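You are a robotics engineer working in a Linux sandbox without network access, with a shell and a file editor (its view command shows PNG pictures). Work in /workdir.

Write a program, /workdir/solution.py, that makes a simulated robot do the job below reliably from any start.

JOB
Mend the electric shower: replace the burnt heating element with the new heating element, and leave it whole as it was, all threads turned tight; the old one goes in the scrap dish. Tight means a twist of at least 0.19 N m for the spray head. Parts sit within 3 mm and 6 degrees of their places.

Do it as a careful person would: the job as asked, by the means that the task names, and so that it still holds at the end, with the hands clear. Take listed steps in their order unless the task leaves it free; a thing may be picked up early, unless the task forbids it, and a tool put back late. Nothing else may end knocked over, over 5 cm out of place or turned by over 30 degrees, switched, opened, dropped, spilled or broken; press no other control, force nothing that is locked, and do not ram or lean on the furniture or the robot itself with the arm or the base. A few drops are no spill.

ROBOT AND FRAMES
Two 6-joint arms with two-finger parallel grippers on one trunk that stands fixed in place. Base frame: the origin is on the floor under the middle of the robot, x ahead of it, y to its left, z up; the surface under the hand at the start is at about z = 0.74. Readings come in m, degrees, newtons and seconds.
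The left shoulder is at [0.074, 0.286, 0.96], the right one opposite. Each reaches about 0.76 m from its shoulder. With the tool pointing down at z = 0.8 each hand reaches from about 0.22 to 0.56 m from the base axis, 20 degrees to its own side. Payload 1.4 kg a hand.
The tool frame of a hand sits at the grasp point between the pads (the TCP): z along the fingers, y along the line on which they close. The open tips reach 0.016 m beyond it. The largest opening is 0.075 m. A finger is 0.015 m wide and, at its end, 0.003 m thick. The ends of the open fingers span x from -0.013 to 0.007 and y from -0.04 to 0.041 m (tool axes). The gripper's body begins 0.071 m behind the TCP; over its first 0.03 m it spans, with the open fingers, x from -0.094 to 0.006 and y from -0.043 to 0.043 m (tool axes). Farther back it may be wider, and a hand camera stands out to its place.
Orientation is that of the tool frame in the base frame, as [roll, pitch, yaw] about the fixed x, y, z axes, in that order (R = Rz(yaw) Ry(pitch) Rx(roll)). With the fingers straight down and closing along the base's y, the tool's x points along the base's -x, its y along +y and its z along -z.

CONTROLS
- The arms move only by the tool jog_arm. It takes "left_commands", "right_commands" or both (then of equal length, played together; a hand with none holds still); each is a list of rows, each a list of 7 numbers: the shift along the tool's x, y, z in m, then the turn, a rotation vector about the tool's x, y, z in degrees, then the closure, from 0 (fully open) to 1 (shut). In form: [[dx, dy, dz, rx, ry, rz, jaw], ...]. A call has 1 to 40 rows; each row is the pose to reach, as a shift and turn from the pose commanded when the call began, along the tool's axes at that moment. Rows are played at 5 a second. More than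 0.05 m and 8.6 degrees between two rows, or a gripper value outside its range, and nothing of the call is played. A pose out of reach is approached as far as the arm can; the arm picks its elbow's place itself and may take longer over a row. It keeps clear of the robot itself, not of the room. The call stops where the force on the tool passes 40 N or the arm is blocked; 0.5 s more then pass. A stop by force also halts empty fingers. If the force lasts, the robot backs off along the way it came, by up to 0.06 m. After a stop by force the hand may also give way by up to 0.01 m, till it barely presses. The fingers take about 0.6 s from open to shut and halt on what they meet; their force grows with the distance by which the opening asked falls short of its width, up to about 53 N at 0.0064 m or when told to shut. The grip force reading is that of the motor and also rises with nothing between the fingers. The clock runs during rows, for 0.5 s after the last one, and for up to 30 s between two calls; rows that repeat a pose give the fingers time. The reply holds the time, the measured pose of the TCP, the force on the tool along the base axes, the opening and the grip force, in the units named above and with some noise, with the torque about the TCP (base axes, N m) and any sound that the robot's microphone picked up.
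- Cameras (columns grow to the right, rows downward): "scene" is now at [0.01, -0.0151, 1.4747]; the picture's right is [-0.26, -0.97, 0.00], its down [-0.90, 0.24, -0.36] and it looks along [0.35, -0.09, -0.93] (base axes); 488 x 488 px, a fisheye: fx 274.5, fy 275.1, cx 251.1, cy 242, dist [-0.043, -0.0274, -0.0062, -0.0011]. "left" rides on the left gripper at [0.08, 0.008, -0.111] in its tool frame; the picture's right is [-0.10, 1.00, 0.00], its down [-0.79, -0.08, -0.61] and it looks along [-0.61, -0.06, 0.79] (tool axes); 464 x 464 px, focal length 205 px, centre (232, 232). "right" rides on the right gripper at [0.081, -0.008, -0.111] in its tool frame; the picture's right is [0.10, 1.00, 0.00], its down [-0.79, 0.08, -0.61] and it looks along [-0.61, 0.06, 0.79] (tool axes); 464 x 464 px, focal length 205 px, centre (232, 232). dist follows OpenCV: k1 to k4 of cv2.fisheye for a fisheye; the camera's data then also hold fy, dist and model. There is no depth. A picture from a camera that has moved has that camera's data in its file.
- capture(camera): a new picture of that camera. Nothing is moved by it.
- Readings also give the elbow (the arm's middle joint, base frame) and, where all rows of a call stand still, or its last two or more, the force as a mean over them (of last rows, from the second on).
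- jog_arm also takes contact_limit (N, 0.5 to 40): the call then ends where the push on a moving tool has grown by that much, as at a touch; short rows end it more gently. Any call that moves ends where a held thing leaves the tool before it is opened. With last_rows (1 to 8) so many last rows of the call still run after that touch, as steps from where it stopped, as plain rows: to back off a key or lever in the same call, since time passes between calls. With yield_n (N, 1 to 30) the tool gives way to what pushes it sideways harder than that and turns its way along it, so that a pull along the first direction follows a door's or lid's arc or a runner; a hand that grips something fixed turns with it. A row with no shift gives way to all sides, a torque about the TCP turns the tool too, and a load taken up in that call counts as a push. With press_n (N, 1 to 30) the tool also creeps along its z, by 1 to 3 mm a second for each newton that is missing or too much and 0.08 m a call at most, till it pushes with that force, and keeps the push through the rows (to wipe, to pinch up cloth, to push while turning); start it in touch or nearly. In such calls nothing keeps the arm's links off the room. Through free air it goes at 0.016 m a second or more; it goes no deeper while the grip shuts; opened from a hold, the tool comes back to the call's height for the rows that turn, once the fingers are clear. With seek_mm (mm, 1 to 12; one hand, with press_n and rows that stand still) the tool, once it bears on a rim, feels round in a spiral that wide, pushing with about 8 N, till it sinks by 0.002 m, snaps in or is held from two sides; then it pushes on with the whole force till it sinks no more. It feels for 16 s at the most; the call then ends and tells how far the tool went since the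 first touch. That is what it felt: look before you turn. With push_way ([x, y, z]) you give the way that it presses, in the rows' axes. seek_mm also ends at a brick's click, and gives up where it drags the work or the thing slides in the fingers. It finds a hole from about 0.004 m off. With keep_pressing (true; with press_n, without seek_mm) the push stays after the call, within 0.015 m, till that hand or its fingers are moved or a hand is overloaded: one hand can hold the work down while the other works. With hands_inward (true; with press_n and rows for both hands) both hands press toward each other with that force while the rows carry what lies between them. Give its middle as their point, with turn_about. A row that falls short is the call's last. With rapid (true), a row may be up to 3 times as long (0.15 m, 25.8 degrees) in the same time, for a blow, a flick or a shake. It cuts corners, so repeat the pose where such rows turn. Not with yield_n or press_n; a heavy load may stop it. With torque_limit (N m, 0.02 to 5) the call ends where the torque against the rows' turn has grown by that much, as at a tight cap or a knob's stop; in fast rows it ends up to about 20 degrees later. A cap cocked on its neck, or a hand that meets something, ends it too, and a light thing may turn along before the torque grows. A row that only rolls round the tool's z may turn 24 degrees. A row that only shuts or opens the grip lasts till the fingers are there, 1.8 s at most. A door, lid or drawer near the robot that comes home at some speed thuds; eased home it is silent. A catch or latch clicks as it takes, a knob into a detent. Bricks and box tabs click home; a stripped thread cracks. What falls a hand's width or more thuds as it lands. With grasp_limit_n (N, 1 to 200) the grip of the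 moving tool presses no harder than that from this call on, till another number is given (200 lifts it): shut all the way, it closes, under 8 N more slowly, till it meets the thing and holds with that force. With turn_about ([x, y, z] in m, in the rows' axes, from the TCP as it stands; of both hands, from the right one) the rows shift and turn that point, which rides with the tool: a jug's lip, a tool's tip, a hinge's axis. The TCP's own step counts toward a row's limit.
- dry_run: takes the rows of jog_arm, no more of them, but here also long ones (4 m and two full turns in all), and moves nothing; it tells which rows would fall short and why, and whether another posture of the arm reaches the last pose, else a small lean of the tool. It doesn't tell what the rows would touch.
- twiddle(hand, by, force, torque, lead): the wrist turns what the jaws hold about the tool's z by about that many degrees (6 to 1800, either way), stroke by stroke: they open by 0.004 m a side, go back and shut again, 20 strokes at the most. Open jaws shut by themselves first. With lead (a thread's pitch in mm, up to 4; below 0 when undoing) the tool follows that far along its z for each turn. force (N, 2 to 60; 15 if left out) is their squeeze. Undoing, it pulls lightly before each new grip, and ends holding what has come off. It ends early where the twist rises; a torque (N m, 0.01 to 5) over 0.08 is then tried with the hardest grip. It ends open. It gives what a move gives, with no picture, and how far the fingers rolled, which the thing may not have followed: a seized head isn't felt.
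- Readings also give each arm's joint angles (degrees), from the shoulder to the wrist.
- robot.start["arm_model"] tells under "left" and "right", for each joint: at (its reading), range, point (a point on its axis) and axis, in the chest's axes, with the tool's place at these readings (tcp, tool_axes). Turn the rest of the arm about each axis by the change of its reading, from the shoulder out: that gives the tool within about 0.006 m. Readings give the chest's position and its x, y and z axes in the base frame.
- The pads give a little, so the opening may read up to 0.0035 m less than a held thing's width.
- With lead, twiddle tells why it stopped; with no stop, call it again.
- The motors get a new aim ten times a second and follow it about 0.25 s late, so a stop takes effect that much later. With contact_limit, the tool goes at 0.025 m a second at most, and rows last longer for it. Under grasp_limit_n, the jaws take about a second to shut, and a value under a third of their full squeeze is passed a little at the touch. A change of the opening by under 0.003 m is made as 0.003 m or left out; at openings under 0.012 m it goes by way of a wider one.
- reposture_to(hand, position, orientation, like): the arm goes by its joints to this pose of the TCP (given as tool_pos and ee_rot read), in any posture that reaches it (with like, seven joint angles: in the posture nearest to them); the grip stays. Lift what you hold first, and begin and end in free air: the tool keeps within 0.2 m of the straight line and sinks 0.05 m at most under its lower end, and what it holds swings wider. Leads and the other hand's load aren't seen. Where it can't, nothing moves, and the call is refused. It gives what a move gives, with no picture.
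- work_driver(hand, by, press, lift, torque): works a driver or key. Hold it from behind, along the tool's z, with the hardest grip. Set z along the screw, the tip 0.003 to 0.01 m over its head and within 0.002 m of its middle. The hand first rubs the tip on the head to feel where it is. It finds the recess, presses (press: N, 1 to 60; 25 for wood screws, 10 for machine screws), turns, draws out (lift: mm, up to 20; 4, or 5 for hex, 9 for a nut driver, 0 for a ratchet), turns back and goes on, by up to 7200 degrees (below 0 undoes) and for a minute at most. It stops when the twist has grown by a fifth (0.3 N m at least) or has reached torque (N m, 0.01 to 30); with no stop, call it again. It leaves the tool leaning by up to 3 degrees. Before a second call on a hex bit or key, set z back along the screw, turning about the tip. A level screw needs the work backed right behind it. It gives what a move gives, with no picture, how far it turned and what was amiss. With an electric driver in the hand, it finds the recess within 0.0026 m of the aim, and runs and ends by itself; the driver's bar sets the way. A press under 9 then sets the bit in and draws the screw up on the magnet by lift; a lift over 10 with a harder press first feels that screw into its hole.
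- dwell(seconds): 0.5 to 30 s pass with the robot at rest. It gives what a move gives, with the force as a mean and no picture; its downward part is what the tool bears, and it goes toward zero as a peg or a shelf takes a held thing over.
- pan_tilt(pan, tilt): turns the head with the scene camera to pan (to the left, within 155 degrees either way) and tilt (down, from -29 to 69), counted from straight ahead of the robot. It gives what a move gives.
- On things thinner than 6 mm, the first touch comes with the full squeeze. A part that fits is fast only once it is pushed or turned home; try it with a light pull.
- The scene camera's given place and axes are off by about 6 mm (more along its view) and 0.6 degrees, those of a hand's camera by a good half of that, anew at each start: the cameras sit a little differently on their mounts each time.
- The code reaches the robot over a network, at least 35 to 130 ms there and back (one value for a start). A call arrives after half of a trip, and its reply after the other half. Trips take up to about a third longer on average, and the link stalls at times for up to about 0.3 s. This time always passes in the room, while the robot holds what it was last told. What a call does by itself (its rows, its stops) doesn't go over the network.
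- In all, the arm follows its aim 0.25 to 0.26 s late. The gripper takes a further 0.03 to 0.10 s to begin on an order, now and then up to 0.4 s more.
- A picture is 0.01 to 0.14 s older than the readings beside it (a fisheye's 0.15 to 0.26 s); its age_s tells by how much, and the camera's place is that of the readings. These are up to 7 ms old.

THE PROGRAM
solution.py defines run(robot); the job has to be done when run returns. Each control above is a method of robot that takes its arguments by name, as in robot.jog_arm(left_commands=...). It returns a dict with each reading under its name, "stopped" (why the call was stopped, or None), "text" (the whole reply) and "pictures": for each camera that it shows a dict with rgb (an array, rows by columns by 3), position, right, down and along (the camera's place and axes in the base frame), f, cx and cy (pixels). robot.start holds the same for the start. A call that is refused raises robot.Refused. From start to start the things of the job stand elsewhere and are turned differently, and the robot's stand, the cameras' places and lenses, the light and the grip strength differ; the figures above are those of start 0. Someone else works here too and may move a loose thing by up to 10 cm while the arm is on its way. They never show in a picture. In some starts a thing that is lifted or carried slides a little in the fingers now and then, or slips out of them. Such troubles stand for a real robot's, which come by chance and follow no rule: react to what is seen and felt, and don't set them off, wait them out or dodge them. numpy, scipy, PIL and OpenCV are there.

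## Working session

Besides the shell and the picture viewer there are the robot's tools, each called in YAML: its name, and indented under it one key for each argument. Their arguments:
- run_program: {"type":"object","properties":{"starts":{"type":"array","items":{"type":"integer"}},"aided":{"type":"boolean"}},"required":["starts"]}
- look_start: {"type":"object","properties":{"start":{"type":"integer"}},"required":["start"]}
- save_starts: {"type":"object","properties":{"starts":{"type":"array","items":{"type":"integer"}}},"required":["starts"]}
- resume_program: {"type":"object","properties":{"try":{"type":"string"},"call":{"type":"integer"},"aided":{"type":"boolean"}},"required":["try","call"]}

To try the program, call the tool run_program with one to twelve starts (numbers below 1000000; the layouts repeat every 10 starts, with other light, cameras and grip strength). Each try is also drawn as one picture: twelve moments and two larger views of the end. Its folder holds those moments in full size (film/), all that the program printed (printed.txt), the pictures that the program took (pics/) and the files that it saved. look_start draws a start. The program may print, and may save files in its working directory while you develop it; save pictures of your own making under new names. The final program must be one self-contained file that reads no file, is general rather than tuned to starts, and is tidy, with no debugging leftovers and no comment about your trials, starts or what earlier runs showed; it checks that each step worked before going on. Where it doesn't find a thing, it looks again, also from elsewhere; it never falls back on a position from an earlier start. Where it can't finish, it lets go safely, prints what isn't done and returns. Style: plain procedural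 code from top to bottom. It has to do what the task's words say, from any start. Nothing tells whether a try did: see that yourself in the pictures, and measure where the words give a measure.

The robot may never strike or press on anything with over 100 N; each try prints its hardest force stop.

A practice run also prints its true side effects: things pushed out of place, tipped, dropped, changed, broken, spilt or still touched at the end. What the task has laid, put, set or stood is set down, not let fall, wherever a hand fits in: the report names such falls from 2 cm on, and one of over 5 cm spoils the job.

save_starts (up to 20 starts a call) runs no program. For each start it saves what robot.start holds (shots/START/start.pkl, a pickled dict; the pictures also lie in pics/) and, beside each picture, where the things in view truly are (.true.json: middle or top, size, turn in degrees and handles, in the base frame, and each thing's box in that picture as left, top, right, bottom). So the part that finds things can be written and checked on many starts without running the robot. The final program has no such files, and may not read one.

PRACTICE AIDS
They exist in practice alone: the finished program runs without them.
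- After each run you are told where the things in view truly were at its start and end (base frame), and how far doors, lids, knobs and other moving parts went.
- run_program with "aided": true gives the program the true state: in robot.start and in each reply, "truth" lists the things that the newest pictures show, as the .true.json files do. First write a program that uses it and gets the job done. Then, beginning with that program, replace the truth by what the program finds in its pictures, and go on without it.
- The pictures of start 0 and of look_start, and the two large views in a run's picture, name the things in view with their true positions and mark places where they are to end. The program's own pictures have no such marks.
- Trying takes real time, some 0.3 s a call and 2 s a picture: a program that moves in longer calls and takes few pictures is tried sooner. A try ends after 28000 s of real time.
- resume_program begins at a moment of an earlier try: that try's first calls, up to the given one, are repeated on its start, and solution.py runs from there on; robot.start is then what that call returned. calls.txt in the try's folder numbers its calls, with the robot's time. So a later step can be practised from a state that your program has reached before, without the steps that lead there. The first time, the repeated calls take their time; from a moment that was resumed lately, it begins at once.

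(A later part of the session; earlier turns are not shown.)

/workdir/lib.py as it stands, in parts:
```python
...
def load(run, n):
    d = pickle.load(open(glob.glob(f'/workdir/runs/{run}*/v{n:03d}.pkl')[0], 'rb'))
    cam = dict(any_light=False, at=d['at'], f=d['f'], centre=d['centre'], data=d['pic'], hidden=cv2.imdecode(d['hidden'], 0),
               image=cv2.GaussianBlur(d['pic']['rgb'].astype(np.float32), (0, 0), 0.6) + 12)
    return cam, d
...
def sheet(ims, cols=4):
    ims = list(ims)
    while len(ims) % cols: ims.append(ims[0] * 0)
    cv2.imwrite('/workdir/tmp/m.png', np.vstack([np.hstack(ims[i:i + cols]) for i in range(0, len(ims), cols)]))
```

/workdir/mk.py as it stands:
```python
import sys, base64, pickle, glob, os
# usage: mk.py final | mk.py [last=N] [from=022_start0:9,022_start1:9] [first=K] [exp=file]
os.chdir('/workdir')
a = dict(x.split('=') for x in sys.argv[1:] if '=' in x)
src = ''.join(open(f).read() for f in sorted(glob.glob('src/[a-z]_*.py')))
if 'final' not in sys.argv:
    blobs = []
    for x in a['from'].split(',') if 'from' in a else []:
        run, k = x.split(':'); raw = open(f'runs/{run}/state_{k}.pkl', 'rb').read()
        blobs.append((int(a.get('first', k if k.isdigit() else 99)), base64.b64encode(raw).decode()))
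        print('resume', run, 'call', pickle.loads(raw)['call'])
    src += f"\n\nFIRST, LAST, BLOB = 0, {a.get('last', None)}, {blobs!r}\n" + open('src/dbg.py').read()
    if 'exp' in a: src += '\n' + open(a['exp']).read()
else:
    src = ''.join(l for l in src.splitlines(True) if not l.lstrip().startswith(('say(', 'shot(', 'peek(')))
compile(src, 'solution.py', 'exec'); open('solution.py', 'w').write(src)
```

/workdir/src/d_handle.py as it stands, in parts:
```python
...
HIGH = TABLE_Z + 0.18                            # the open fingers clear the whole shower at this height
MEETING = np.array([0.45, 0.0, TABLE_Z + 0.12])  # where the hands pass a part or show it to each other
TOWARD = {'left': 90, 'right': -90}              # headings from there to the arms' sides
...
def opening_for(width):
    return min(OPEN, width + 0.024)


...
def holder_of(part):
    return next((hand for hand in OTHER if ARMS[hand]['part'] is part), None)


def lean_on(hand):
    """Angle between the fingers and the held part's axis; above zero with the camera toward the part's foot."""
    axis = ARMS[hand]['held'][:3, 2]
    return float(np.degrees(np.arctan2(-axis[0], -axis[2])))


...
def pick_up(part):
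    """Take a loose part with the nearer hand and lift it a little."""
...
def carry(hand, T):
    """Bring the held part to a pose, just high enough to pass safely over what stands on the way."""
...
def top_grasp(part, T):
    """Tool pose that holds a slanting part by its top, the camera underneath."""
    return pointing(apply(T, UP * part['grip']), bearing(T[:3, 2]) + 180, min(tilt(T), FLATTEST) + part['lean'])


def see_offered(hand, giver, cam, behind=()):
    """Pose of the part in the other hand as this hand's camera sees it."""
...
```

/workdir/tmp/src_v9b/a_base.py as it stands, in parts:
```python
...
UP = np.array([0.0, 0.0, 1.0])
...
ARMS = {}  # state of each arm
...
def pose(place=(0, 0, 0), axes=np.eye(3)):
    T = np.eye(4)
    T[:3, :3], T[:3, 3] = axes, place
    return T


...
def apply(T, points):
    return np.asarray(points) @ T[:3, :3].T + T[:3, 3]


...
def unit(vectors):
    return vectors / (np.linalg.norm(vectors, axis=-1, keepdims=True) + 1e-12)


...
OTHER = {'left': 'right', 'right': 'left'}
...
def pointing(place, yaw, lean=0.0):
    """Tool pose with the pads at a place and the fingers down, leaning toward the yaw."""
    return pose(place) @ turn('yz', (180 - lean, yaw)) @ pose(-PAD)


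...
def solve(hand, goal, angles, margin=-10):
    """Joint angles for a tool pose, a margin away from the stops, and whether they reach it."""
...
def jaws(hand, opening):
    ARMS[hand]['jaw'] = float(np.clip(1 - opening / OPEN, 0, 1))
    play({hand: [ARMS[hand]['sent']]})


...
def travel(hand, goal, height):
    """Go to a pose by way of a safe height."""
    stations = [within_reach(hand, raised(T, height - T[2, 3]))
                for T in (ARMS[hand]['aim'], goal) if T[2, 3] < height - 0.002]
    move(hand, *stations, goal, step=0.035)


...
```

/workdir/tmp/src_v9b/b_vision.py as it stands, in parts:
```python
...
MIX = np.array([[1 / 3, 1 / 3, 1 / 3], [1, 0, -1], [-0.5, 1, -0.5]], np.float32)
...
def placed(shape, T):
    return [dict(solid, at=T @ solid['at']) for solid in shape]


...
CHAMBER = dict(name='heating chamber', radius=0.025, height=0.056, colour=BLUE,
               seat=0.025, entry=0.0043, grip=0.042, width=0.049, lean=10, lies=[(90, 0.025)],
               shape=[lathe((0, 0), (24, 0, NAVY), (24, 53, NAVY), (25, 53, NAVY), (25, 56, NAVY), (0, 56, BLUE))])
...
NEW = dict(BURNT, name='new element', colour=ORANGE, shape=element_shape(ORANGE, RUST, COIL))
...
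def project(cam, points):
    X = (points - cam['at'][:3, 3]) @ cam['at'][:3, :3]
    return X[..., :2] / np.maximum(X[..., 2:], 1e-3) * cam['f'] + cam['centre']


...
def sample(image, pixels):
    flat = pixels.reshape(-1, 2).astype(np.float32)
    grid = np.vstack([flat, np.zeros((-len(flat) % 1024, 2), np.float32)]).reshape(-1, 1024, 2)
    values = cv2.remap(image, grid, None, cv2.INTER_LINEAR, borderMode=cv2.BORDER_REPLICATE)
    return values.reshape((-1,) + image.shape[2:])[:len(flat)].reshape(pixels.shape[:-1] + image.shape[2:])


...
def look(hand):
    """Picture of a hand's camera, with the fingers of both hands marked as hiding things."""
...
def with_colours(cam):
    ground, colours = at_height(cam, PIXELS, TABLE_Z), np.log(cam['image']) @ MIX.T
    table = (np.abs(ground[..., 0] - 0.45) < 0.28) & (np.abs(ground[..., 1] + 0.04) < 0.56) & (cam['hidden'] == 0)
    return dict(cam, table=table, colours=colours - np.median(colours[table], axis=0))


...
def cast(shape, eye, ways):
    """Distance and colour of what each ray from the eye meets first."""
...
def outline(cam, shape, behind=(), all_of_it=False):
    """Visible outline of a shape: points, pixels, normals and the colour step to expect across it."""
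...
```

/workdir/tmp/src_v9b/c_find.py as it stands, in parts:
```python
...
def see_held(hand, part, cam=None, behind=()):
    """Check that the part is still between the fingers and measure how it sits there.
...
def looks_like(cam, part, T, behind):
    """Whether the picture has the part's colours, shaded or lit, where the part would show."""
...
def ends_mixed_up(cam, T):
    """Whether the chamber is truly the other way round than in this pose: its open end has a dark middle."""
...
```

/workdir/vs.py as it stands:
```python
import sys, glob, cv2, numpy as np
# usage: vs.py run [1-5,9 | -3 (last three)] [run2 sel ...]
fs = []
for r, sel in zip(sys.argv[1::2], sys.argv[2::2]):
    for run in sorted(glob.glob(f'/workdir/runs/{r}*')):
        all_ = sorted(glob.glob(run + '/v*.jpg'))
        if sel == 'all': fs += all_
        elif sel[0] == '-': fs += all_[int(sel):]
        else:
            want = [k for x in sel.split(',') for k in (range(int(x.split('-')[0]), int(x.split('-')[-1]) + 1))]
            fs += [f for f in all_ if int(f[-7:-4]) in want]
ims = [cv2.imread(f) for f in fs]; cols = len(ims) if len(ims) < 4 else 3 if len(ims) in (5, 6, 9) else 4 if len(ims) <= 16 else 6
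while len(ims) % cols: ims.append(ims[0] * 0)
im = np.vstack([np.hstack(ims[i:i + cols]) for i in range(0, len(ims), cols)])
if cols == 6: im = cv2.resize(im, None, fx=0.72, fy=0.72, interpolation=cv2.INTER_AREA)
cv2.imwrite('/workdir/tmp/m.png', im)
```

```bash
cd /workdir && for s in 91 92; do echo "### $s"; grep "^== " runs/069_start$s/log.txt | grep -o "^== [0-9rend]* call [0-9]*\|heating c[^|]*" | paste - - | tail -9;  awk '/TROUBLE/{f=1} f' runs/069_start$s/log.txt | grep "^v\|TROUBLE\|lean\|ends\|^==" | cut -c1-125 | grep -v "set_in\|improved" | head -50; done
```

```text
### 91
== 6r2 call 155	heating c [0.509, -0.182, 0.765] y-70.0 t90 [0.73, 0.8] 
== 7 call 194	heating c [0.328, 0.366, 0.768] y148.0 t0 [0.74, 0.796] 
== 8 call 223	heating c [0.328, 0.366, 0.768] y148.0 t0 [0.74, 0.796] 
== 9 call 240	heating c [0.328, 0.366, 0.768] y148.0 t0 [0.74, 0.796] 
== 10 call 296	heating c [0.328, 0.366, 0.768] y148.0 t0 [0.74, 0.796] 
== 10r2 call 309	heating c [0.359, 0.428, 0.768] y151.0 t0 [0.74, 0.796] 
== 10r3 call 338	heating c [0.359, 0.428, 0.768] y151.0 t0 [0.74, 0.796] 
== 10r4 call 367	heating c [0.359, 0.428, 0.768] y151.0 t0 [0.74, 0.796] 
== end call 397	heating c [0.359, 0.428, 0.768] y151.0 t0 [0.74, 0.796] 
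TROUBLE take off the heating chamber a move was stopped: stopped in row 6 (right hand): the held thing left the tool; the com
== 6r2 call 155 t=228.7 electric  [0.387, -0.016, 0.77] y-74.0 t0 [0.74, 0.8] | new heati [0.526, -0.285, 0.752] y-91.0 t90 [
v22 locate/see_near/see_loose share 0.77 [ 469.7 -197.1  761.5] yaw17.4 tilt[54.2 18.5]
v25 fetch/pick_up/see_loose share 0.82 [ 467.8 -196.6  760. ] yaw18.3 tilt[54.3 18.2]
v28 fetch/pick_up/see_held share 0.82 [ 464.6 -198.   791.2] yaw-166.4 tilt[54.1 18.8]
   ends 60.88675 115.95593 -0.6812384185421343
   lean 101.14237369891988 14.23109585969503
v29 fetch/hand_over/see_held share 0.85 [451.6 -17.4 858.5] yaw88.3 tilt[-0.1 50.8]
v30 hand_over/see_in_depth/see_offered share 0.73 [449.  -20.5 853.1] yaw89.1 tilt[ 0.6 48.1]
v31 hand_over/see_in_depth/see_offered share 0.70 [451.7 -19.1 854.6] yaw89.1 tilt[ 0.7 47.9]
v32 fetch/hand_over/see_held share 0.65 [450.3 -23.3 856.1] yaw85.1 tilt[-0.6 49. ]
   lean 8.161715136584776 36.54821808682006
v33 park/set_down/see_held share 0.74 [325.2 357.7 758.7] yaw-169.6 tilt[-1.1  0.8]
== 7 call 194 t=275.6 electric  [0.387, -0.016, 0.77] y-74.0 t0 [0.74, 0.8] | baffle pl [0.373, -0.407, 0.752] y-109.0 t0 [0.
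v34 pull_out/hold_pipe/see_shower share 0.71 [377.  -37.3 736.8] yaw104.9 tilt[ 0.4 -0.3]
v35 pull_out/grip_seated/see_shower share 0.79 [379.3 -36.  740.4] yaw106.1 tilt[-0.1 -0.4]
== 8 call 223 t=309.5 electric  [0.384, -0.015, 0.77] y-74.0 t0 [0.74, 0.8] | baffle pl [0.373, -0.407, 0.752] y-109.0 t0 [0.
v36 scrap/look_into_dish/see_held share 0.97 [506.  159.9 833.5] yaw135.7 tilt[-20.3 -21.2]
v37 scrap/lay/see_loose share 0.93 [534.2 187.2 757.3] yaw-156.5 tilt[-55.  -16.2]
== 9 call 240 t=332.5 electric  [0.384, -0.015, 0.77] y-74.0 t0 [0.74, 0.8] | baffle pl [0.373, -0.407, 0.752] y-109.0 t0 [0.
v40 locate/see_near/see_loose share 0.58 [ 506.6 -317.8  747.5] yaw-97.5 tilt[ 8.4 56.7]
v43 fetch/pick_up/see_loose share 0.83 [ 507.7 -317.8  748.3] yaw-90.6 tilt[ 2.  57.3]
v46 fetch/pick_up/see_held share 0.76 [ 505.4 -316.9  777.1] yaw-122.3 tilt[ 1.7 57.3]
   lean 119.98580764280196 13.938477339628143
v47 fetch/hand_over/see_held share 0.72 [450.5 -15.1 852.6] yaw90.2 tilt[ 0.6 49.7]
v48 hand_over/see_in_depth/see_offered share 0.66 [450.7 -31.5 847.7] yaw90.5 tilt[ 1.2 48.5]
v49 hand_over/see_in_depth/see_offered share 0.61 [450.3 -33.  850.1] yaw89.7 tilt[ 0.1 48.6]
v50 fetch/hand_over/see_held share 0.57 [450.3 -27.3 851.6] yaw90.2 tilt[ 0.3 48.7]
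v51 fetch/hand_over/see_held share 0.58 [450.2 -28.4 850.6] yaw89.8 tilt[ 0.1 46.4]
   lean 9.691309266326417 38.15876207036559
v52 fit_part/measure_pins/see_held share 0.68 [453.8   5.3 914.4] yaw90.4 tilt[-0.2 56.1]
v53 fit_part/measure_pins/see_offered share 0.83 [453.1  12.6 914.3] yaw90.1 tilt[-0.3 56.1]
v54 pins share 0.00 [453.1  12.6 914.3] yaw-92.4 tilt[-0.3 56.1]
v61 fit_part/leave_seated/see_shower share 0.80 [377.3 -38.2 746.4] yaw104.7 tilt[ 0.  -0.2]
== 10 call 296 t=405.1 electric  [0.383, -0.015, 0.77] y-74.0 t0 [0.74, 0.8] | baffle pl [0.373, -0.407, 0.752] y-109.0 t0 [0
v62 fetch/pick_up/see_loose share 0.10 [328.2 336.1 740.1] yaw-169.4 tilt[-0.   0.4]
TROUBLE fit the heating chamber the heating chamber is not where it was
== 10r2 call 309 t=416.9 electric  [0.383, -0.015, 0.77] y-74.0 t0 [0.74, 0.8] | baffle pl [0.373, -0.407, 0.752] y-109.0 t0 
v65 locate/see_near/see_loose share 0.84 [354.8 420.7 736.4] yaw0.1 tilt[ 1.6 -1. ]
v68 locate/see_near/see_loose share 0.84 [354.8 420.7 736.4] yaw0.0 tilt[ 1.6 -1. ]
v71 locate/see_near/see_loose share 0.39 [195.  380.1 768.7] yaw-97.5 tilt[ -2.6 -57.2]
v74 locate/see_near/see_loose share 0.93 [353.9 420.9 736. ] yaw0.0 tilt[ 1. -1.]
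v77 fetch/pick_up/see_loose share 0.87 [355.3 420.  736.7] yaw0.8 tilt[ 1.2 -0.8]
TROUBLE fit the heating chamber the heating chamber is not where it was
== 10r3 call 338 t=439.1 electric  [0.383, -0.015, 0.77] y-74.0 t0 [0.74, 0.8] | baffle pl [0.373, -0.407, 0.752] y-109.0 t0 
v80 locate/see_near/see_loose share 0.86 [354.5 421.  736.8] yaw-0.0 tilt[ 1.7 -1.4]
v83 locate/see_near/see_loose share 0.86 [354.4 421.  736.9] yaw-0.0 tilt[ 1.7 -1.4]
v86 locate/see_near/see_loose share 0.41 [196.  384.  766.9] yaw-100.3 tilt[ -2.3 -57.2]
v89 locate/see_near/see_loose share 0.86 [355.6 419.6 734.9] yaw0.0 tilt[ 1.2 -0.7]
v92 fetch/pick_up/see_loose share 0.88 [355.7 419.1 736.8] yaw-0.3 tilt[ 1.4 -0.9]
### 92
heating c [0.378, -0.038, 0.793] y-74.0 t0 [0.765, 0.821] 	== 6 call 112
== 7 call 147	heating c [0.443, -0.195, 0.768] y-72.0 t0 [0.74, 0.796] 
== 8 call 178	heating c [0.443, -0.195, 0.768] y-72.0 t0 [0.74, 0.796] 
== 9 call 195	heating c [0.443, -0.195, 0.768] y-72.0 t0 [0.74, 0.796] 
== 10 call 231	heating c [0.443, -0.195, 0.768] y-72.0 t0 [0.74, 0.796] 
== 10r2 call 251	heating c [0.561, -0.194, 0.768] y-128.0 t180 [0.74, 0.796] 
== 10r3 call 277	heating c [0.561, -0.194, 0.768] y-128.0 t180 [0.74, 0.796] 
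== 10r4 call 309	heating c [0.561, -0.194, 0.768] y-128.0 t180 [0.74, 0.796] 
== end call 338	heating c [0.561, -0.194, 0.768] y-128.0 t180 [0.74, 0.796] 
TROUBLE fit the heating chamber a move was stopped: stopped in row 7 (right hand): the held thing left the tool; the commande
== 10r2 call 251 t=331.7 electric  [0.373, -0.023, 0.77] y-71.0 t0 [0.74, 0.8] | baffle pl [0.354, -0.416, 0.752] y-107.0 t0 
v48 locate/see_near/see_loose share 0.92 [ 562.  -196.3  739.8] yaw-0.0 tilt[0.1 0. ]
v51 locate/see_near/see_loose share 0.92 [ 562.  -196.3  739.8] yaw0.0 tilt[0.1 0. ]
v54 locate/see_near/see_loose share 0.18 [ 402.  -162.4  764.4] yaw84.7 tilt[ 7.4 56.8]
v57 pick_up/locate/look_on_shower share 0.76 [381.1 -40.2 741.7] yaw108.3 tilt[-0.1 -0.3]
v58 locate/look_on_shower/see_loose share 0.36 [370.1 -99.5 781.8] yaw60.8 tilt[33.3 45.2]
v61 pick_up/locate/look_on_shower share 0.85 [381.3 -39.2 739.6] yaw108.3 tilt[ 0.  -0.1]
v62 locate/look_on_shower/see_loose share 0.30 [372.7 -27.1 782.3] yaw-60.0 tilt[ 26.7 -47.5]
TROUBLE fit the heating chamber the heating chamber is not to be found
== 10r3 call 277 t=360.5 electric  [0.373, -0.023, 0.77] y-71.0 t0 [0.74, 0.8] | baffle pl [0.354, -0.416, 0.752] y-107.0 t0 
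v65 locate/see_near/see_loose share 0.92 [ 562.3 -195.7  740.4] yaw-0.0 tilt[ 0.2 -0. ]
v68 locate/see_near/see_loose share 0.92 [ 562.3 -195.7  740.4] yaw-0.0 tilt[ 0.2 -0. ]
v71 locate/see_near/see_loose share 0.20 [ 406.3 -162.8  765.4] yaw-62.0 tilt[-27.2  50.4]
v74 pick_up/locate/look_on_shower share 0.77 [381.1 -40.2 741.7] yaw108.3 tilt[-0.1 -0.2]
v75 locate/look_on_shower/see_loose share 0.34 [373.  -72.3 780.2] yaw-165.0 tilt[50.4 27.2]
v78 pick_up/locate/look_on_shower share 0.84 [381.6 -39.5 739.6] yaw108.4 tilt[ 0.  -0.1]
v79 locate/look_on_shower/see_loose share 0.31 [341.8 -32.1 780. ] yaw117.6 tilt[ 27.7 -50.1]
v82 fetch/pick_up/see_loose share 0.18 [364.1 -82.2 758.7] yaw124.8 tilt[-31.   47.4]
TROUBLE fit the heating chamber the heating chamber is not where it was
== 10r4 call 309 t=400.8 electric  [0.373, -0.023, 0.77] y-71.0 t0 [0.74, 0.8] | baffle pl [0.354, -0.416, 0.752] y-107.0 t0 
v85 pick_up/locate/look_on_shower share 0.78 [381.1 -39.2 742.5] yaw108.4 tilt[-0.2 -0.3]
v86 locate/look_on_shower/see_loose share 0.34 [406.6  -3.3 777.9] yaw-88.8 tilt[ -2.9 -49.8]
v89 locate/see_near/see_loose share 0.91 [ 562.2 -197.3  739.3] yaw-0.0 tilt[ 0.3 -0.1]
v92 locate/see_near/see_loose share 0.91 [ 562.2 -197.3  739.3] yaw-0.0 tilt[ 0.3 -0.1]
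v95 pick_up/locate/look_on_shower share 0.84 [381.2 -39.5 739.4] yaw108.3 tilt[-0.1 -0.1]
v96 locate/look_on_shower/see_loose share 0.32 [347.5 -41.8 775.4] yaw-56.0 tilt[ 26. -51.]
v99 fetch/pick_up/see_loose share 0.39 [347.3 -49.2 766.9] yaw-59.6 tilt[ 29.5 -49.1]
TROUBLE fit the heating chamber the heating chamber is not where it was
== end call 338 t=441.1 electric  [0.372, -0.023, 0.77] y-71.0 t0 [0.74, 0.8] | baffle pl [0.354, -0.416, 0.752] y-107.0 t0 [
```

```bash
cd /workdir && cat > tmp/t4.py <<'E'
from lib import *
ims=[]
for run,n in (('069_start91',65),('069_start91',74),('069_start91',77),('069_start92',48),('069_start92',81),('069_start92',98)):
    cam,d=load(run,n); T=d['T']; part=CHAMBER
    eye, spread = cam['at'][:3, 3], np.linspace(-0.7, 0.7, 5) * part['radius']
    points = apply(T, [(x, y, z) for x in spread for y in spread for z in np.linspace(0.3, 0.9, 4) * part['height']])
    depth, shaded = cast(placed(part['shape'], T), eye, unit(points - eye))
    c=with_colours(cam); seen = sample(c['colours'], project(cam, points))
    print(run,n,looks_like(cam,part,T,[]),c['table'].mean(),np.median((np.log(cam['image'])@MIX.T)[c['table']],0)*10)
    for col in np.unique(shaded,axis=0):
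        m=(shaded==col).all(1); print('   ',col*10,m.sum(),np.median(seen[m],0)*10)
    im=np.ascontiguousarray(cam['data']['rgb'][::-1,::-1,::-1])
    for u in outline(cam,placed(part['shape'],T),d['behind'])[1]: cv2.circle(im,tuple(int(463-x) for x in u),0,(255,0,255),-1)
    ims.append(im)
sheet(ims,3)
E
python3 - < tmp/t4.py
```

```text
069_start91 65 False 0.37287269619500596 [51.6  2.5  0.4]
    [-5. -6.  0.] 15 [-7.2 -6.4 -0.4]
    [ -0.8 -10.3   0. ] 81 [ -5.5 -11.8   0.3]
    [0. 0. 0.] 4 [-3.7 -2.5 -0.4]
069_start91 74 True 0.4544069560047562 [51.6  2.5  0.4]
    [-5. -6.  0.] 38 [-7.9 -8.4 -0.2]
    [ -0.8 -10.3   0. ] 58 [ -0.5 -10.    0.2]
    [0. 0. 0.] 4 [-3.1 -2.1 -0.3]
069_start91 77 False 0.45807167806183113 [51.4  2.5  0.4]
    [-5. -6.  0.] 32 [-8.3 -8.  -0.2]
    [ -0.8 -10.3   0. ] 68 [ -7.3 -11.7   0.3]
069_start92 48 False 0.4931396774673008 [46.4  3.8  0.5]
    [-5. -6.  0.] 27 [-4.6 -9.5 -0.3]
    [ -0.8 -10.3   0. ] 73 [-12.5 -12.5   0.2]
069_start92 81 False 0.5190574836504162 [48.6  3.8  0.4]
    [-5. -6.  0.] 69 [-0.7 -2.3 -0.2]
    [ -0.8 -10.3   0. ] 31 [ 1.7 -2.6 -0.2]
069_start92 98 True 0.5196752378121284 [48.1  3.8  0.4]
    [-5. -6.  0.] 100 [-0.7 -2.3 -0.2]
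```

View /workdir/tmp/m.png

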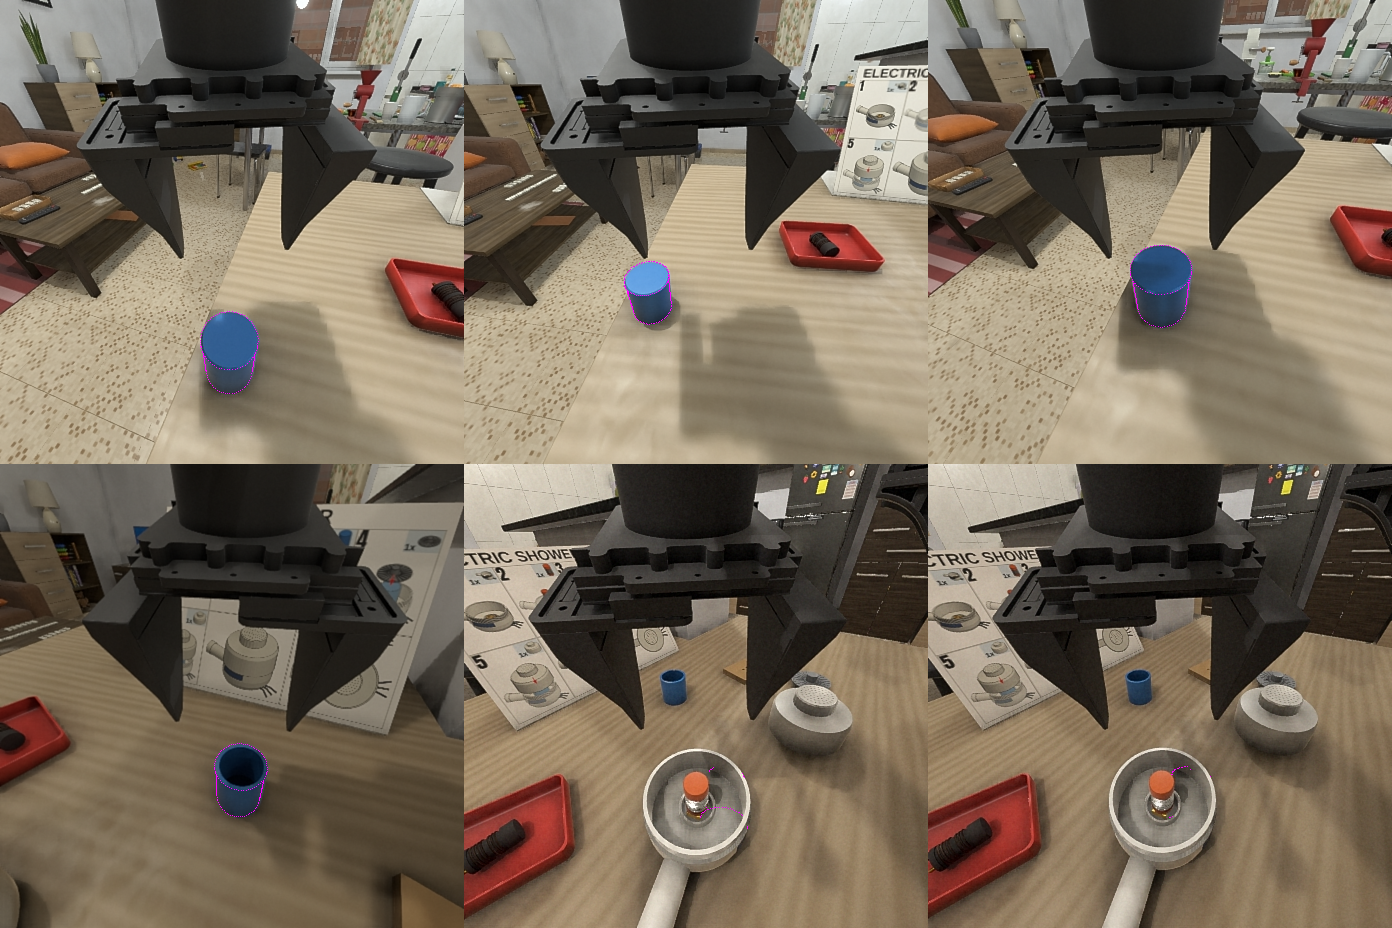

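```bash
cd /workdir && cat > tmp/t4.py <<'E'
from lib import *
import lib,re
def s(*a): print(round(a[2]/a[1],2),end=' ')
lib.say=s
for f in sorted(glob.glob('runs/06[89]*/log.txt')):
    run=f.split('/')[1]; print(run,end=': ')
    for m in re.finditer(r'^v(\d+) (locate/see_near/see_loose|fetch/pick_up/see_loose|fetch/pick_up/see_held) share 0.[6-9]',open(f).read(),re.M):
        cam,d=load(run+'/.',int(m[1])) if 0 else load(run,int(m[1]))
        if abs(d['shape'][0]['profile'][:,0].max()-0.025)>1e-4: continue
        print(m[2][0]+m[2][-4],end=''); ends_mixed_up(cam,d['T'])
    print()
E
python3 - < tmp/t4.py; awk '/^== 9 /{f=1} /^== 10 /{f=0} f' runs/069_start98/log.txt | grep -v improved | sed 's/F\[.*\] w/w/' | cut -c1-150 | head -48; grep "^== 9" runs/069_start98/log.txt | grep -o "^== [0-9rend]* call [0-9]*\|new heati[^|]*\|electric[^|]*\|spray[^|]*"
```

```text
068_start77: fo1.03 fh1.03 
068_start78: fo1.01 fh0.9 
068_start79: lo0.99 fo1.02 fh0.89 
068_start80: fo0.98 fh0.9 
068_start81: fo1.08 fh1.09 
068_start82: fo1.01 fh0.89 
068_start83: fo1.04 fh0.84 
068_start84: fo1.06 fh0.9 
068_start85: lo0.99 fo0.98 fh0.91 
068_start86: fo1.2 fh0.93 fo1.03 fh0.96 
068_start87: fo1.06 fh0.9 
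068_start88: lo0.98 fo0.87 fh1.03 
069_start202: fo0.97 fh0.92 
069_start75: fo0.99 fh0.88 
069_start89: fo0.99 fh0.89 
069_start90: fo0.98 fh0.89 
069_start91: lo1.2 fo1.1 fh1.9 lo1.0 lo1.0 lo0.96 fo1.12 lo1.0 lo1.0 lo1.0 fo1.11 lo1.0 lo1.0 lo0.99 fo1.08 
069_start92: fo0.98 fh0.89 lo2.96 lo2.96 lo2.86 lo2.86 lo2.88 lo2.88 
069_start93: fo1.04 fh0.91 
069_start94: fo1.05 fh0.89 
069_start95: fo0.98 fh0.91 
069_start96: fo1.04 fh0.97 
069_start97: fo1.04 fh0.88 
069_start98: fo1.03 fh0.97 
== 9 call 204 t=286.6 electric  [0.395, -0.031, 0.77] y-74.0 t0 [0.74, 0.8] | baffle pl [0.367, -0.421, 0.752] y-113.0 t0 [0.74, 0.765] | new heati [0
   dish [483.  218.5 744. ] [ 96. 129.]
  #206 t288 locate/look_down_at/jaws r n1 p[ 261.6 -390.1  979.8] lag[-0.1 -1.6 -1.2][-0.3 -0.3  0.1] w0.075 
  #208 t290 look_down_at/travel r n10 p[ 354.3 -123.5  892.8] lag[0.1 1.4 2.3][ 0.3 -0.1 -0.1] w0.075 
v29 locate/see_near/see_loose share 0.72 [ 363.6 -162.7  748.4] yaw-24.0 tilt[-50.   27.9]
  #211 t292 fetch/pick_up/jaws r n1 p[ 354.4 -123.6  893. ] lag[0.2 1.3 2.5][ 0.3 -0.1 -0.1] w0.049 
  #212 t296 fetch/pick_up/travel r n14 p[ 364.4 -147.4  805.5] lag[ 1.  -0.1  1.7][ 0.3 -0.1  0.1] w0.049 
v32 fetch/pick_up/see_loose share 0.74 [ 363.3 -166.5  751.7] yaw-27.2 tilt[-50.2  27.4]
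  #214 t297 fetch/pick_up/settle r n2 p[ 365.  -150.7  783.6] lag[0.7 0.9 1.7][-0.1 -0.5 -0.2] w0.049 
  #215 t298 fetch/pick_up/settle r n2 p[ 364.9 -152.1  782.1] lag[1.2 0.3 1.6][-0.2 -0.4  0. ] w0.049 
  #216 t299 fit_part/fetch/pick_up r n1 p[ 363.6 -152.3  763.7] lag[ 0.1 -0.4  1.4][-0.3 -0.1  0.2] w0.049 
  #217 t300 close_on/grip/jaws r n1 p[ 363.1 -153.7  763.4] lag[-0.4 -1.8  1.1][-0.4 -0.1  0. ] w0.0241 
  #219 t301 fetch/pick_up/lift r n3 p[ 361.1 -154.4  793.8] lag[-2.  -2.2 -3.7][-0.6  0.2  0.1] w0.0241 
v35 fetch/pick_up/see_held share 0.70 [ 358.  -167.4  782.7] yaw-37.0 tilt[-50.3  27.5]
   lean -64.87068550011347 11.109003849151154
  #223 t307 turn_round/lay/carry r n27 p[ 479.9 -138.3  802.6] lag[-0.4  0.9  0.4][ 0.3 -0.3 -0.4] w0.0239 
  #224 t309 fetch/turn_round/lay r n5 p[ 479.9 -137.2  763.9] lag[-0.9  1.9  1.8][ 0.3 -0.1 -0.2] w0.0239 
  #225 t310 lay/let_go/jaws r n1 p[ 480.4 -138.5  764.3] lag[-0.4  0.6  2.2][ 0.3 -0.1 -0.3] w0.0481 
  #226 t311 fetch/turn_round/lay r n4 p[ 484.8 -151.6  843.9] lag[-1.5 -0.8 -5.4][-0.   0.6  0.1] w0.0481 
  #227 t312 lay/look_down_at/jaws r n1 p[ 485.4 -150.9  844.9] lag[-0.9 -0.1 -4.4][0.  0.5 0.2] w0.075 
  #229 t317 lay/look_down_at/travel r n22 p[ 477.6 -147.   894.2] lag[ 0.5 -0.4  2.7][ 0.1 -0.3  0.3] w0.075 
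v36 turn_round/lay/see_loose share 0.67 [ 454.6 -117.8  751.5] yaw-66.3 tilt[ 24.8 -51.6]
  #232 t319 fetch/pick_up/jaws r n1 p[ 477.  -147.3  892.6] lag[-0.1 -0.7  1.1][ 0.1 -0.   0. ] w0.049 
  #233 t323 fetch/pick_up/travel r n17 p[ 483.4 -125.7  802.2] lag[-0.   0.4  2.7][ 0.1 -0.3  0.3] w0.049 
v39 fetch/pick_up/see_loose share 0.69 [ 451.6 -121.6  749.3] yaw121.8 tilt[ 29.7 -49. ]
  #235 t324 fetch/pick_up/settle r n2 p[ 478.8 -131.9  784.5] lag[ 0.8 -1.   2.8][-0.  -0.3 -0.3] w0.049 
  #236 t325 fetch/pick_up/settle r n2 p[ 478.3 -130.9  781.8] lag[ 0.9 -0.8  2.4][-0.2 -0.5 -0.1] w0.049 
  #237 t326 fit_part/fetch/pick_up r n1 p[ 478.5 -131.3  762.6] lag[ 1.1 -1.3  1.3][-0.1 -0.3 -0.1] w0.049 
  #238 t328 close_on/grip/jaws r n1 p[ 477.7 -130.4  761.9] lag[ 0.3 -0.4  0.6][-0.  -0.3 -0. ] w0.0238 
  #240 t329 fetch/pick_up/lift r n3 p[ 475.3 -131.   790.8] lag[-1.7 -0.9 -5.5][-0.3  0.1  0. ] w0.0238 
v42 fetch/pick_up/see_held share 0.81 [ 448.4 -120.9  778.9] yaw-147.9 tilt[ 29.9 -48.9]
   lean 96.77500952720666 14.576514901869162
  #242 t335 fetch/hand_over/carry r n29 p[469.1  -7.3 877.4] lag[-0.9 -0.4 -0.1][-0.  -0.1 -0.4] w0.0238 
  #243 t336 fetch/hand_over/jaws l n1 p[263.3 347.7 984.4] lag[ 1.9 -1.   0.6][ 0.1 -0.7 -0. ] w0.049 
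v43 fetch/hand_over/see_held share 0.70 [448.7 -12.1 855.3] yaw89.9 tilt[ 0.5 50.1]
  #245 t341 hand_over/see_in_depth/travel l n19 p[414.4  83.6 884.9] lag[0.2 1.5 0.9][ 0.4 -0.1  0.3] w0.049 
v44 hand_over/see_in_depth/see_offered share 0.66 [445.  -40.9 857.2] yaw91.0 tilt[ 1.9 49.3]
  #247 t342 hand_over/see_in_depth/travel l n3 p[492.9  87.5 881.6] lag[1.  0.9 1.7][ 0.4 -0.6  0.1] w0.049 
v45 hand_over/see_in_depth/see_offered share 0.63 [450.9 -21.8 863.7] yaw90.8 tilt[ 1.6 50.2]
   crossing [ -3.8 -24.3   0.3]
  #249 t344 fetch/hand_over/settle l n4 p[475.   28.5 881.7] lag[1.9 1.  1.9][-0.2 -0.2  0.2] w0.049 
  #250 t345 fetch/hand_over/settle l n2 p[473.8  28.  880.5] lag[2.2 1.3 2.2][ 0.1 -0.3  0.2] w0.049 
  #251 t346 fit_part/fetch/hand_over l n1 p[471.6   9.1 873.7] lag[0.9 1.  2.7][-0.  -0.5 -0.2] w0.049 
  #252 t351 close_on/grip/jaws l n1 p[472.5   8.6 874.5] lag[1.8 0.5 3.5][ 0.  -0.7 -0.1] w0.0374 
TROUBLE fit the new element the fingers missed the new element
  #253 t352 get_clear/relax l n1 p[473.    8.7 875.9] lag[ 0.5  0.1 -0.7][ 0.1 -0.1 -0.1] w0.0374 
  #253 t352 get_clear/relax r n1 p[469.   -7.  878.4] lag[ 0.3  0.1 -1.3][ 0.  -0.1 -0.1] w0.0238 
  #254 t353 get_clear/jaws l n1 p[473.6   9.5 875.3] lag[ 1.1  0.9 -1.3][ 0.1 -0.2 -0.1] w0.0616 
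== 9 call 204
electric  [0.395, -0.031, 0.77] y-74.0 t0 [0.74, 0.8] 
new heati [0.361, -0.157, 0.752] y-30.0 t90 [0.74, 0.765] 
spray hea [0.34, -0.268, 0.776] y-9.0 t0 [0.74, 0.812] 
== 9r2 call 259
electric  [0.395, -0.031, 0.77] y-74.0 t0 [0.74, 0.8] 
new heati [0.468, -0.003, 0.895] y-107.0 t61 [0.871, 0.919] 
spray hea [0.34, -0.268, 0.776] y-9.0 t0 [0.74, 0.812] 
== 9r3 call 276
electric  [0.395, -0.031, 0.77] y-74.0 t0 [0.74, 0.8] 
new heati [0.471, -0.004, 0.895] y-107.0 t60 [0.871, 0.92] 
spray hea [0.34, -0.268, 0.776] y-9.0 t0 [0.74, 0.812] 
```

```bash
cd /workdir && awk '/^== 9 /{f=1} /^== 10 /{f=0} f' runs/069_start98/log.txt | grep "^v4[3-9]\|^v5\|crossing\|held \|TROUBLE" | cut -c1-130 | head -24; grep -h "crossing\|held before\|held after" runs/06[89]*/log.txt | paste -s | sed 's/crossing/\ncrossing/g' | cut -c1-130; tail -2 runs/069_start98/log.txt; python3 vs.py 069_start98 43-54
```

```text
v35 fetch/pick_up/see_held share 0.70 [ 358.  -167.4  782.7] yaw-37.0 tilt[-50.3  27.5]
v42 fetch/pick_up/see_held share 0.81 [ 448.4 -120.9  778.9] yaw-147.9 tilt[ 29.9 -48.9]
v43 fetch/hand_over/see_held share 0.70 [448.7 -12.1 855.3] yaw89.9 tilt[ 0.5 50.1]
v44 hand_over/see_in_depth/see_offered share 0.66 [445.  -40.9 857.2] yaw91.0 tilt[ 1.9 49.3]
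v45 hand_over/see_in_depth/see_offered share 0.63 [450.9 -21.8 863.7] yaw90.8 tilt[ 1.6 50.2]
   crossing [ -3.8 -24.3   0.3]
TROUBLE fit the new element the fingers missed the new element
v46 fetch/hand_over/see_held share 0.71 [450.1 -12.5 856.9] yaw90.7 tilt[ 0.4 49.4]
v47 hand_over/see_in_depth/see_offered share 0.69 [446.2 -22.9 859. ] yaw90.4 tilt[-0.2 49.4]
v48 hand_over/see_in_depth/see_offered share 0.62 [452.5 -22.8 866. ] yaw91.5 tilt[ 1.3 49.7]
   crossing [ -2.9 -19.1  -0.1]
TROUBLE fit the new element the fingers missed the new element
v49 fetch/hand_over/see_held share 0.79 [449.6 -14.  858.7] yaw90.4 tilt[ 0.1 48.6]
v50 hand_over/see_in_depth/see_offered share 0.67 [442.2 -19.8 862.5] yaw92.2 tilt[-0.2 48.7]
v51 hand_over/see_in_depth/see_offered share 0.61 [442.3 -40.2 868.1] yaw92.8 tilt[ 0.8 47.4]
   crossing [ 1.8  9.7 -3.5]
   held before [0.2 0.4 8.1]
v52 fetch/hand_over/see_held share 0.61 [443.4 -29.2 867.8] yaw94.6 tilt[ 1.6 47.1]
   held after [-2.5  0.2  5.7]
v53 fit_part/measure_pins/see_held share 0.72 [454.1   4.7 913.4] yaw101.4 tilt[ 0.2 56.2]
v54 fit_part/measure_pins/see_offered share 0.90 [451.2  23.2 904.5] yaw102.9 tilt[ 1.1 56.3]
v55 pins share 0.00 [451.2  23.2 904.5] yaw-132.7 tilt[ 1.1 56.3]
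v56 set_in/see_both/see_shower share 0.85 [381.8 -51.1 756.1] yaw105.2 tilt[-0.  -0.1]
v57 set_in/see_both/see_held share 0.73 [380.9 -39.7 819.1] yaw-70.9 tilt[-1.8  1.8]
   
crossing [ -2.1 -11.9  -0.7]	   held before [ 0.7 -0.8  7.2]	   held after [0.1 0.3 4.5]	   
crossing [ -2.5 -19.6  -0.6]	   held before [-4.6 -0.4  8.2]	   held after [-7.3  0.2  4.1]	   
crossing [1.3 9.9 1.2]	   held before [-1.9  0.9  8.1]	   held after [-1.5  0.3  8.4]	   
crossing [ -1.6 -12.8   0.8]	   held before [1.2 0.9 8.2]	   held after [-0.3  0.3  9.4]	   
crossing [ 1.   6.8 -2.4]	   held before [ 0.1 -0.2  7.7]	   held after [-0.9  0.2  2.5]	   
crossing [-1.1 -6.6  0.4]	   held before [-1.6  0.5  7. ]	   held after [-0.4 -0.9  4.2]	   
crossing [ 0.7  4.  -1.6]	   held before [-0.5  0.9  8.2]	   held after [-2.7  0.2  5.6]	   
crossing [1.4 9.6 1. ]	   held before [2.6 0.1 6.8]	   held after [2.2 0.8 8.8]	   
crossing [0.9 6.3 0.8]	   held before [-0.3  0.   7.8]	   held after [-1.3  0.6  8.3]	   
crossing [ -3.8 -24.3   0.3]	   
crossing [ -2.9 -19.1  -0.1]	   
crossing [ 1.8  9.7 -3.5]	   held before [0.2 0.4 8.1]	   held after [-2.5  0.2  5.7]
left offset [ 2.4 -4.5  4.7 -1.5  1.4  2. ] mount [ 3.1 -1.7  1.1]
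right offset [ 1.2  0.6  0.3  3.6  0.4 -0. ] mount [-0.3  0.9  1.3]
```

View /workdir/tmp/m.png

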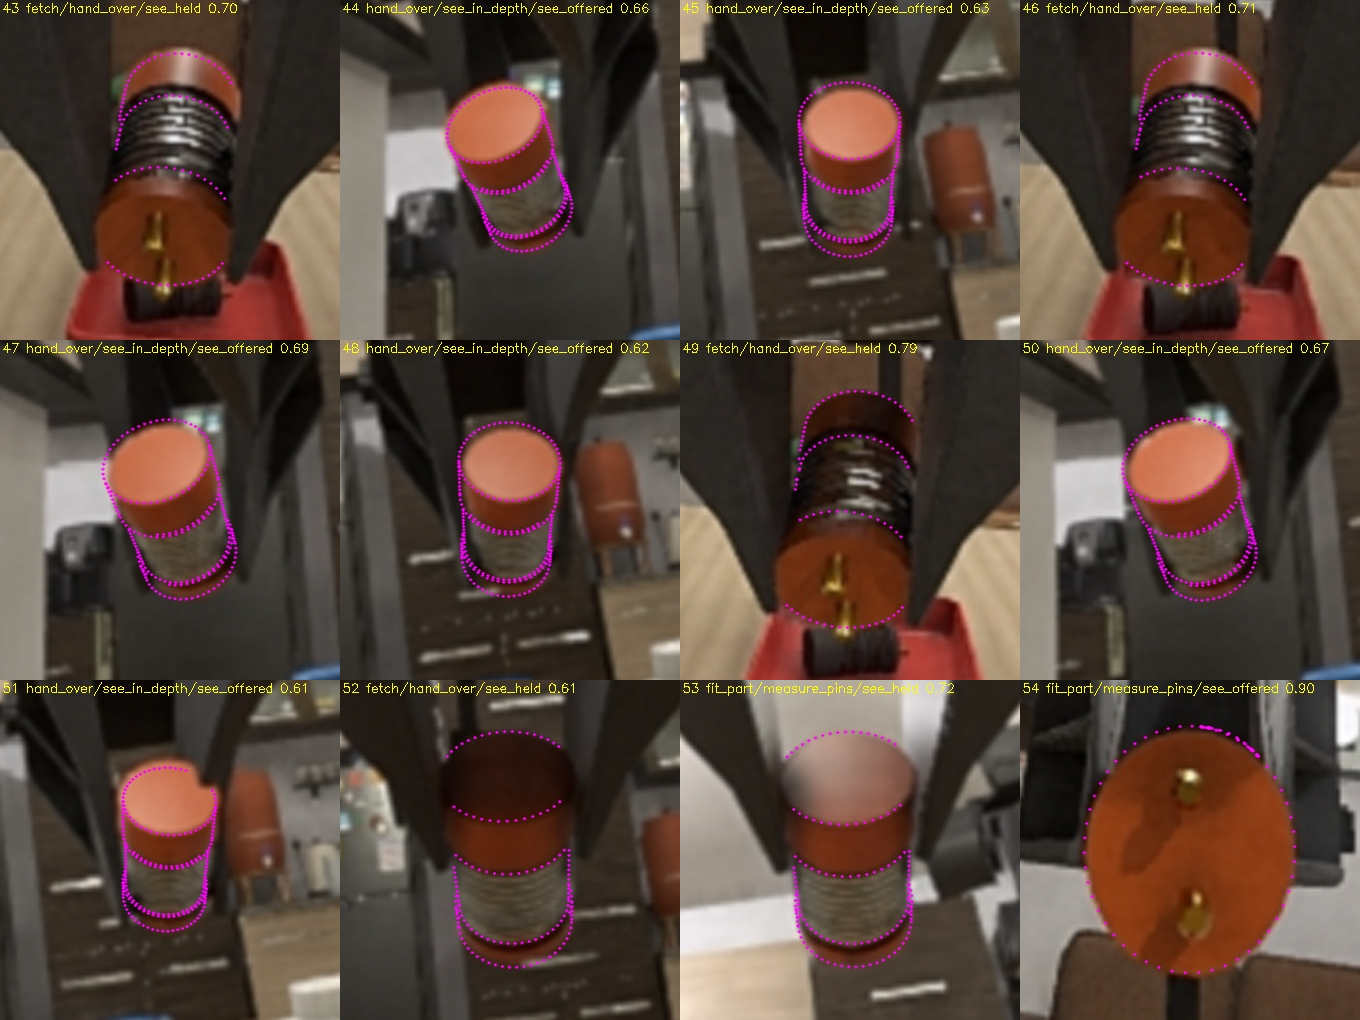

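```bash
cd /workdir && cat > tmp/x9.py <<'E'
def experiment():
    part = NEW
    if holder_of(part) is None: pick_up(part)
    giver = holder_of(part); taker = OTHER[giver]; held = ARMS[giver]['held']
    carry(giver, pointing(MEETING, TOWARD[taker], min(85, lean_on(giver) - 60)) @ held)
    jaws(taker, opening_for(part['width']))
    T0 = see_held(giver, part); stand = top_grasp(part, T0) @ pose((0, 0, -0.04)); top = UP * part['height']
    print('giver top', apply(T0, top) * 1000)
    lines = []
    for aside in (-0.06, 0.02, -0.09, -0.06, -0.02, 0.02, 0.05, 0.02, -0.02, -0.06, -0.09, -0.06, 0.02):
        travel(taker, pose((aside, 0, 0)) @ stand, HIGH - 0.04)
        cam = look(taker); T, eye = see_offered(taker, giver, cam), cam['at'][:3, 3]
        s = unit(apply(T, top) - eye); y = apply(T0, top)[1]
        lines.append((eye, s))
        print(aside, 'fit', apply(T, top) * 1000, 'at plane', (eye + s * (y - eye[1]) / s[1]) * 1000, np.degrees(ARMS[taker]['angles']))
    for i, j in ((0, 1), (3, 5), (3, 6), (7, 9), (11, 12), (3, 7), (5, 9)):
        F = [np.eye(3) - np.outer(lines[k][1], lines[k][1]) for k in (i, j)]
        print(i, j, np.linalg.solve(F[0] + F[1], F[0] @ lines[i][0] + F[1] @ lines[j][0]) * 1000)
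E
python3 mk.py from=069_start98:9r2,069_start94:9,069_start91:9 first=99 exp=tmp/x9.py
```

```text
resume 069_start98 call 259
resume 069_start94 call 189
resume 069_start91 call 240
```

resume_program:
  try: "069_start98"
  call: 259
  aided: true

```text
start 98: the program ran to its end; ended at 374 s after 29 calls; force stops 0; side effects: wj element is still touched; picture: runs/070_start98/film.png
truly, at the start (base frame, m): electric shower middle [0.503, -0.029, 0.77], turned -105.0 degrees; new heating element middle [0.361, -0.157, 0.752], turned -30.0 degrees; spray head middle [0.498, -0.047, 0.822], turned -105.0 degrees; scrap dish top [0.479, 0.195, 0.744], turned -90.0 degrees; card holder middle [0.501, -0.256, 0.747], turned -87.0 degrees; scrap dish middle [0.479, 0.195, 0.752], turned -90.0 degrees
truly, at the end (base frame, m): electric shower middle [0.395, -0.031, 0.77], turned -74.0 degrees; baffle plate middle [0.367, -0.421, 0.752], turned -113.0 degrees; new heating element middle [0.471, -0.002, 0.872], turned -108.0 degrees; heating chamber middle [0.46, -0.341, 0.768], turned -97.0 degrees; spray head middle [0.34, -0.268, 0.776], turned -9.0 degrees; burnt heating element middle [0.474, 0.197, 0.757], turned -69.0 degrees; scrap dish top [0.479, 0.195, 0.744], turned -90.0 degrees; scrap dish middle [0.479, 0.195, 0.752], turned -90.0 degrees; card holder middle [0.501, -0.256, 0.747], turned -87.0 degrees; leaflet middle [0.822, -0.037, 0.873], turned -93.0 degrees
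truly, parts that move: kitchen light switch slides from 0 (shut) to 4 (open) mm: -0 at the start, -0 to -0 on the way, -0 at the end
The shower is mended.
giver top [449.9  30.1 882. ]
-0.06 fit [449.1   4.2 886. ] at plane [442.8  30.1 882. ] [ 12.5  23.4 118.    6.3  23.6 -55.9]
0.02 fit [452.8  18.9 891.2] at plane [454.5  30.1 889.3] [  9.5  37.7  93.7  22.1  22.5 -62.4]
-0.09 fit [447.5   3.7 883.1] at plane [437.4  30.1 879.2] [ 13.5  17.9 126.1   1.9  23.9 -53.9]
-0.06 fit [448.9   2.7 885.2] at plane [442.2  30.1 881.4] [ 12.4  22.5 118.5   6.3  23.7 -55.9]
-0.02 fit [448.6  -2.  889.1] at plane [447.2  30.1 884.2] [ 10.9  30.  106.8  13.7  23.1 -59.4]
0.02 fit [451.7  19.9 890.8] at plane [453.2  30.1 888.9] [  9.7  37.7  94.   21.9  22.5 -62.5]
0.05 fit [448.2  -3.  894.7] at plane [457.9  30.1 889. ] [  8.7  43.6  83.4  28.2  22.1 -64.4]
0.02 fit [447.2  -7.  894.5] at plane [453.1  30.1 887.7] [  9.3  38.5  93.1  22.7  22.2 -62.8]
-0.02 fit [447.9  -4.7 890.3] at plane [446.5  30.1 884.5] [ 10.5  30.5 106.5  14.4  22.5 -59.8]
-0.06 fit [448.4   0.1 886.5] at plane [441.3  30.1 881.9] [ 12.2  23.2 118.    6.6  23.3 -56.1]
-0.09 fit [448.7   3.  883.3] at plane [438.1  30.1 879.4] [ 13.6  17.8 126.2   1.8  23.9 -53.6]
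-0.06 fit [449.    2.1 884.6] at plane [442.1  30.1 880.8] [ 12.5  22.5 118.6   6.1  23.7 -55.8]
0.02 fit [452.5  20.3 891. ] at plane [453.9  30.1 889.3] [  9.5  37.6  93.8  22.2  22.4 -62.7]
0 1 [450.2   1.2 890.4]
3 5 [449.    4.6 889.2]
3 6 [449.6   1.8 889.6]
7 9 [448.4   1.6 889.6]
11 12 [449.6   2.6 889.3]
3 7 [448.8   5.4 888.5]
5 9 [448.6   0.6 890.3]
```

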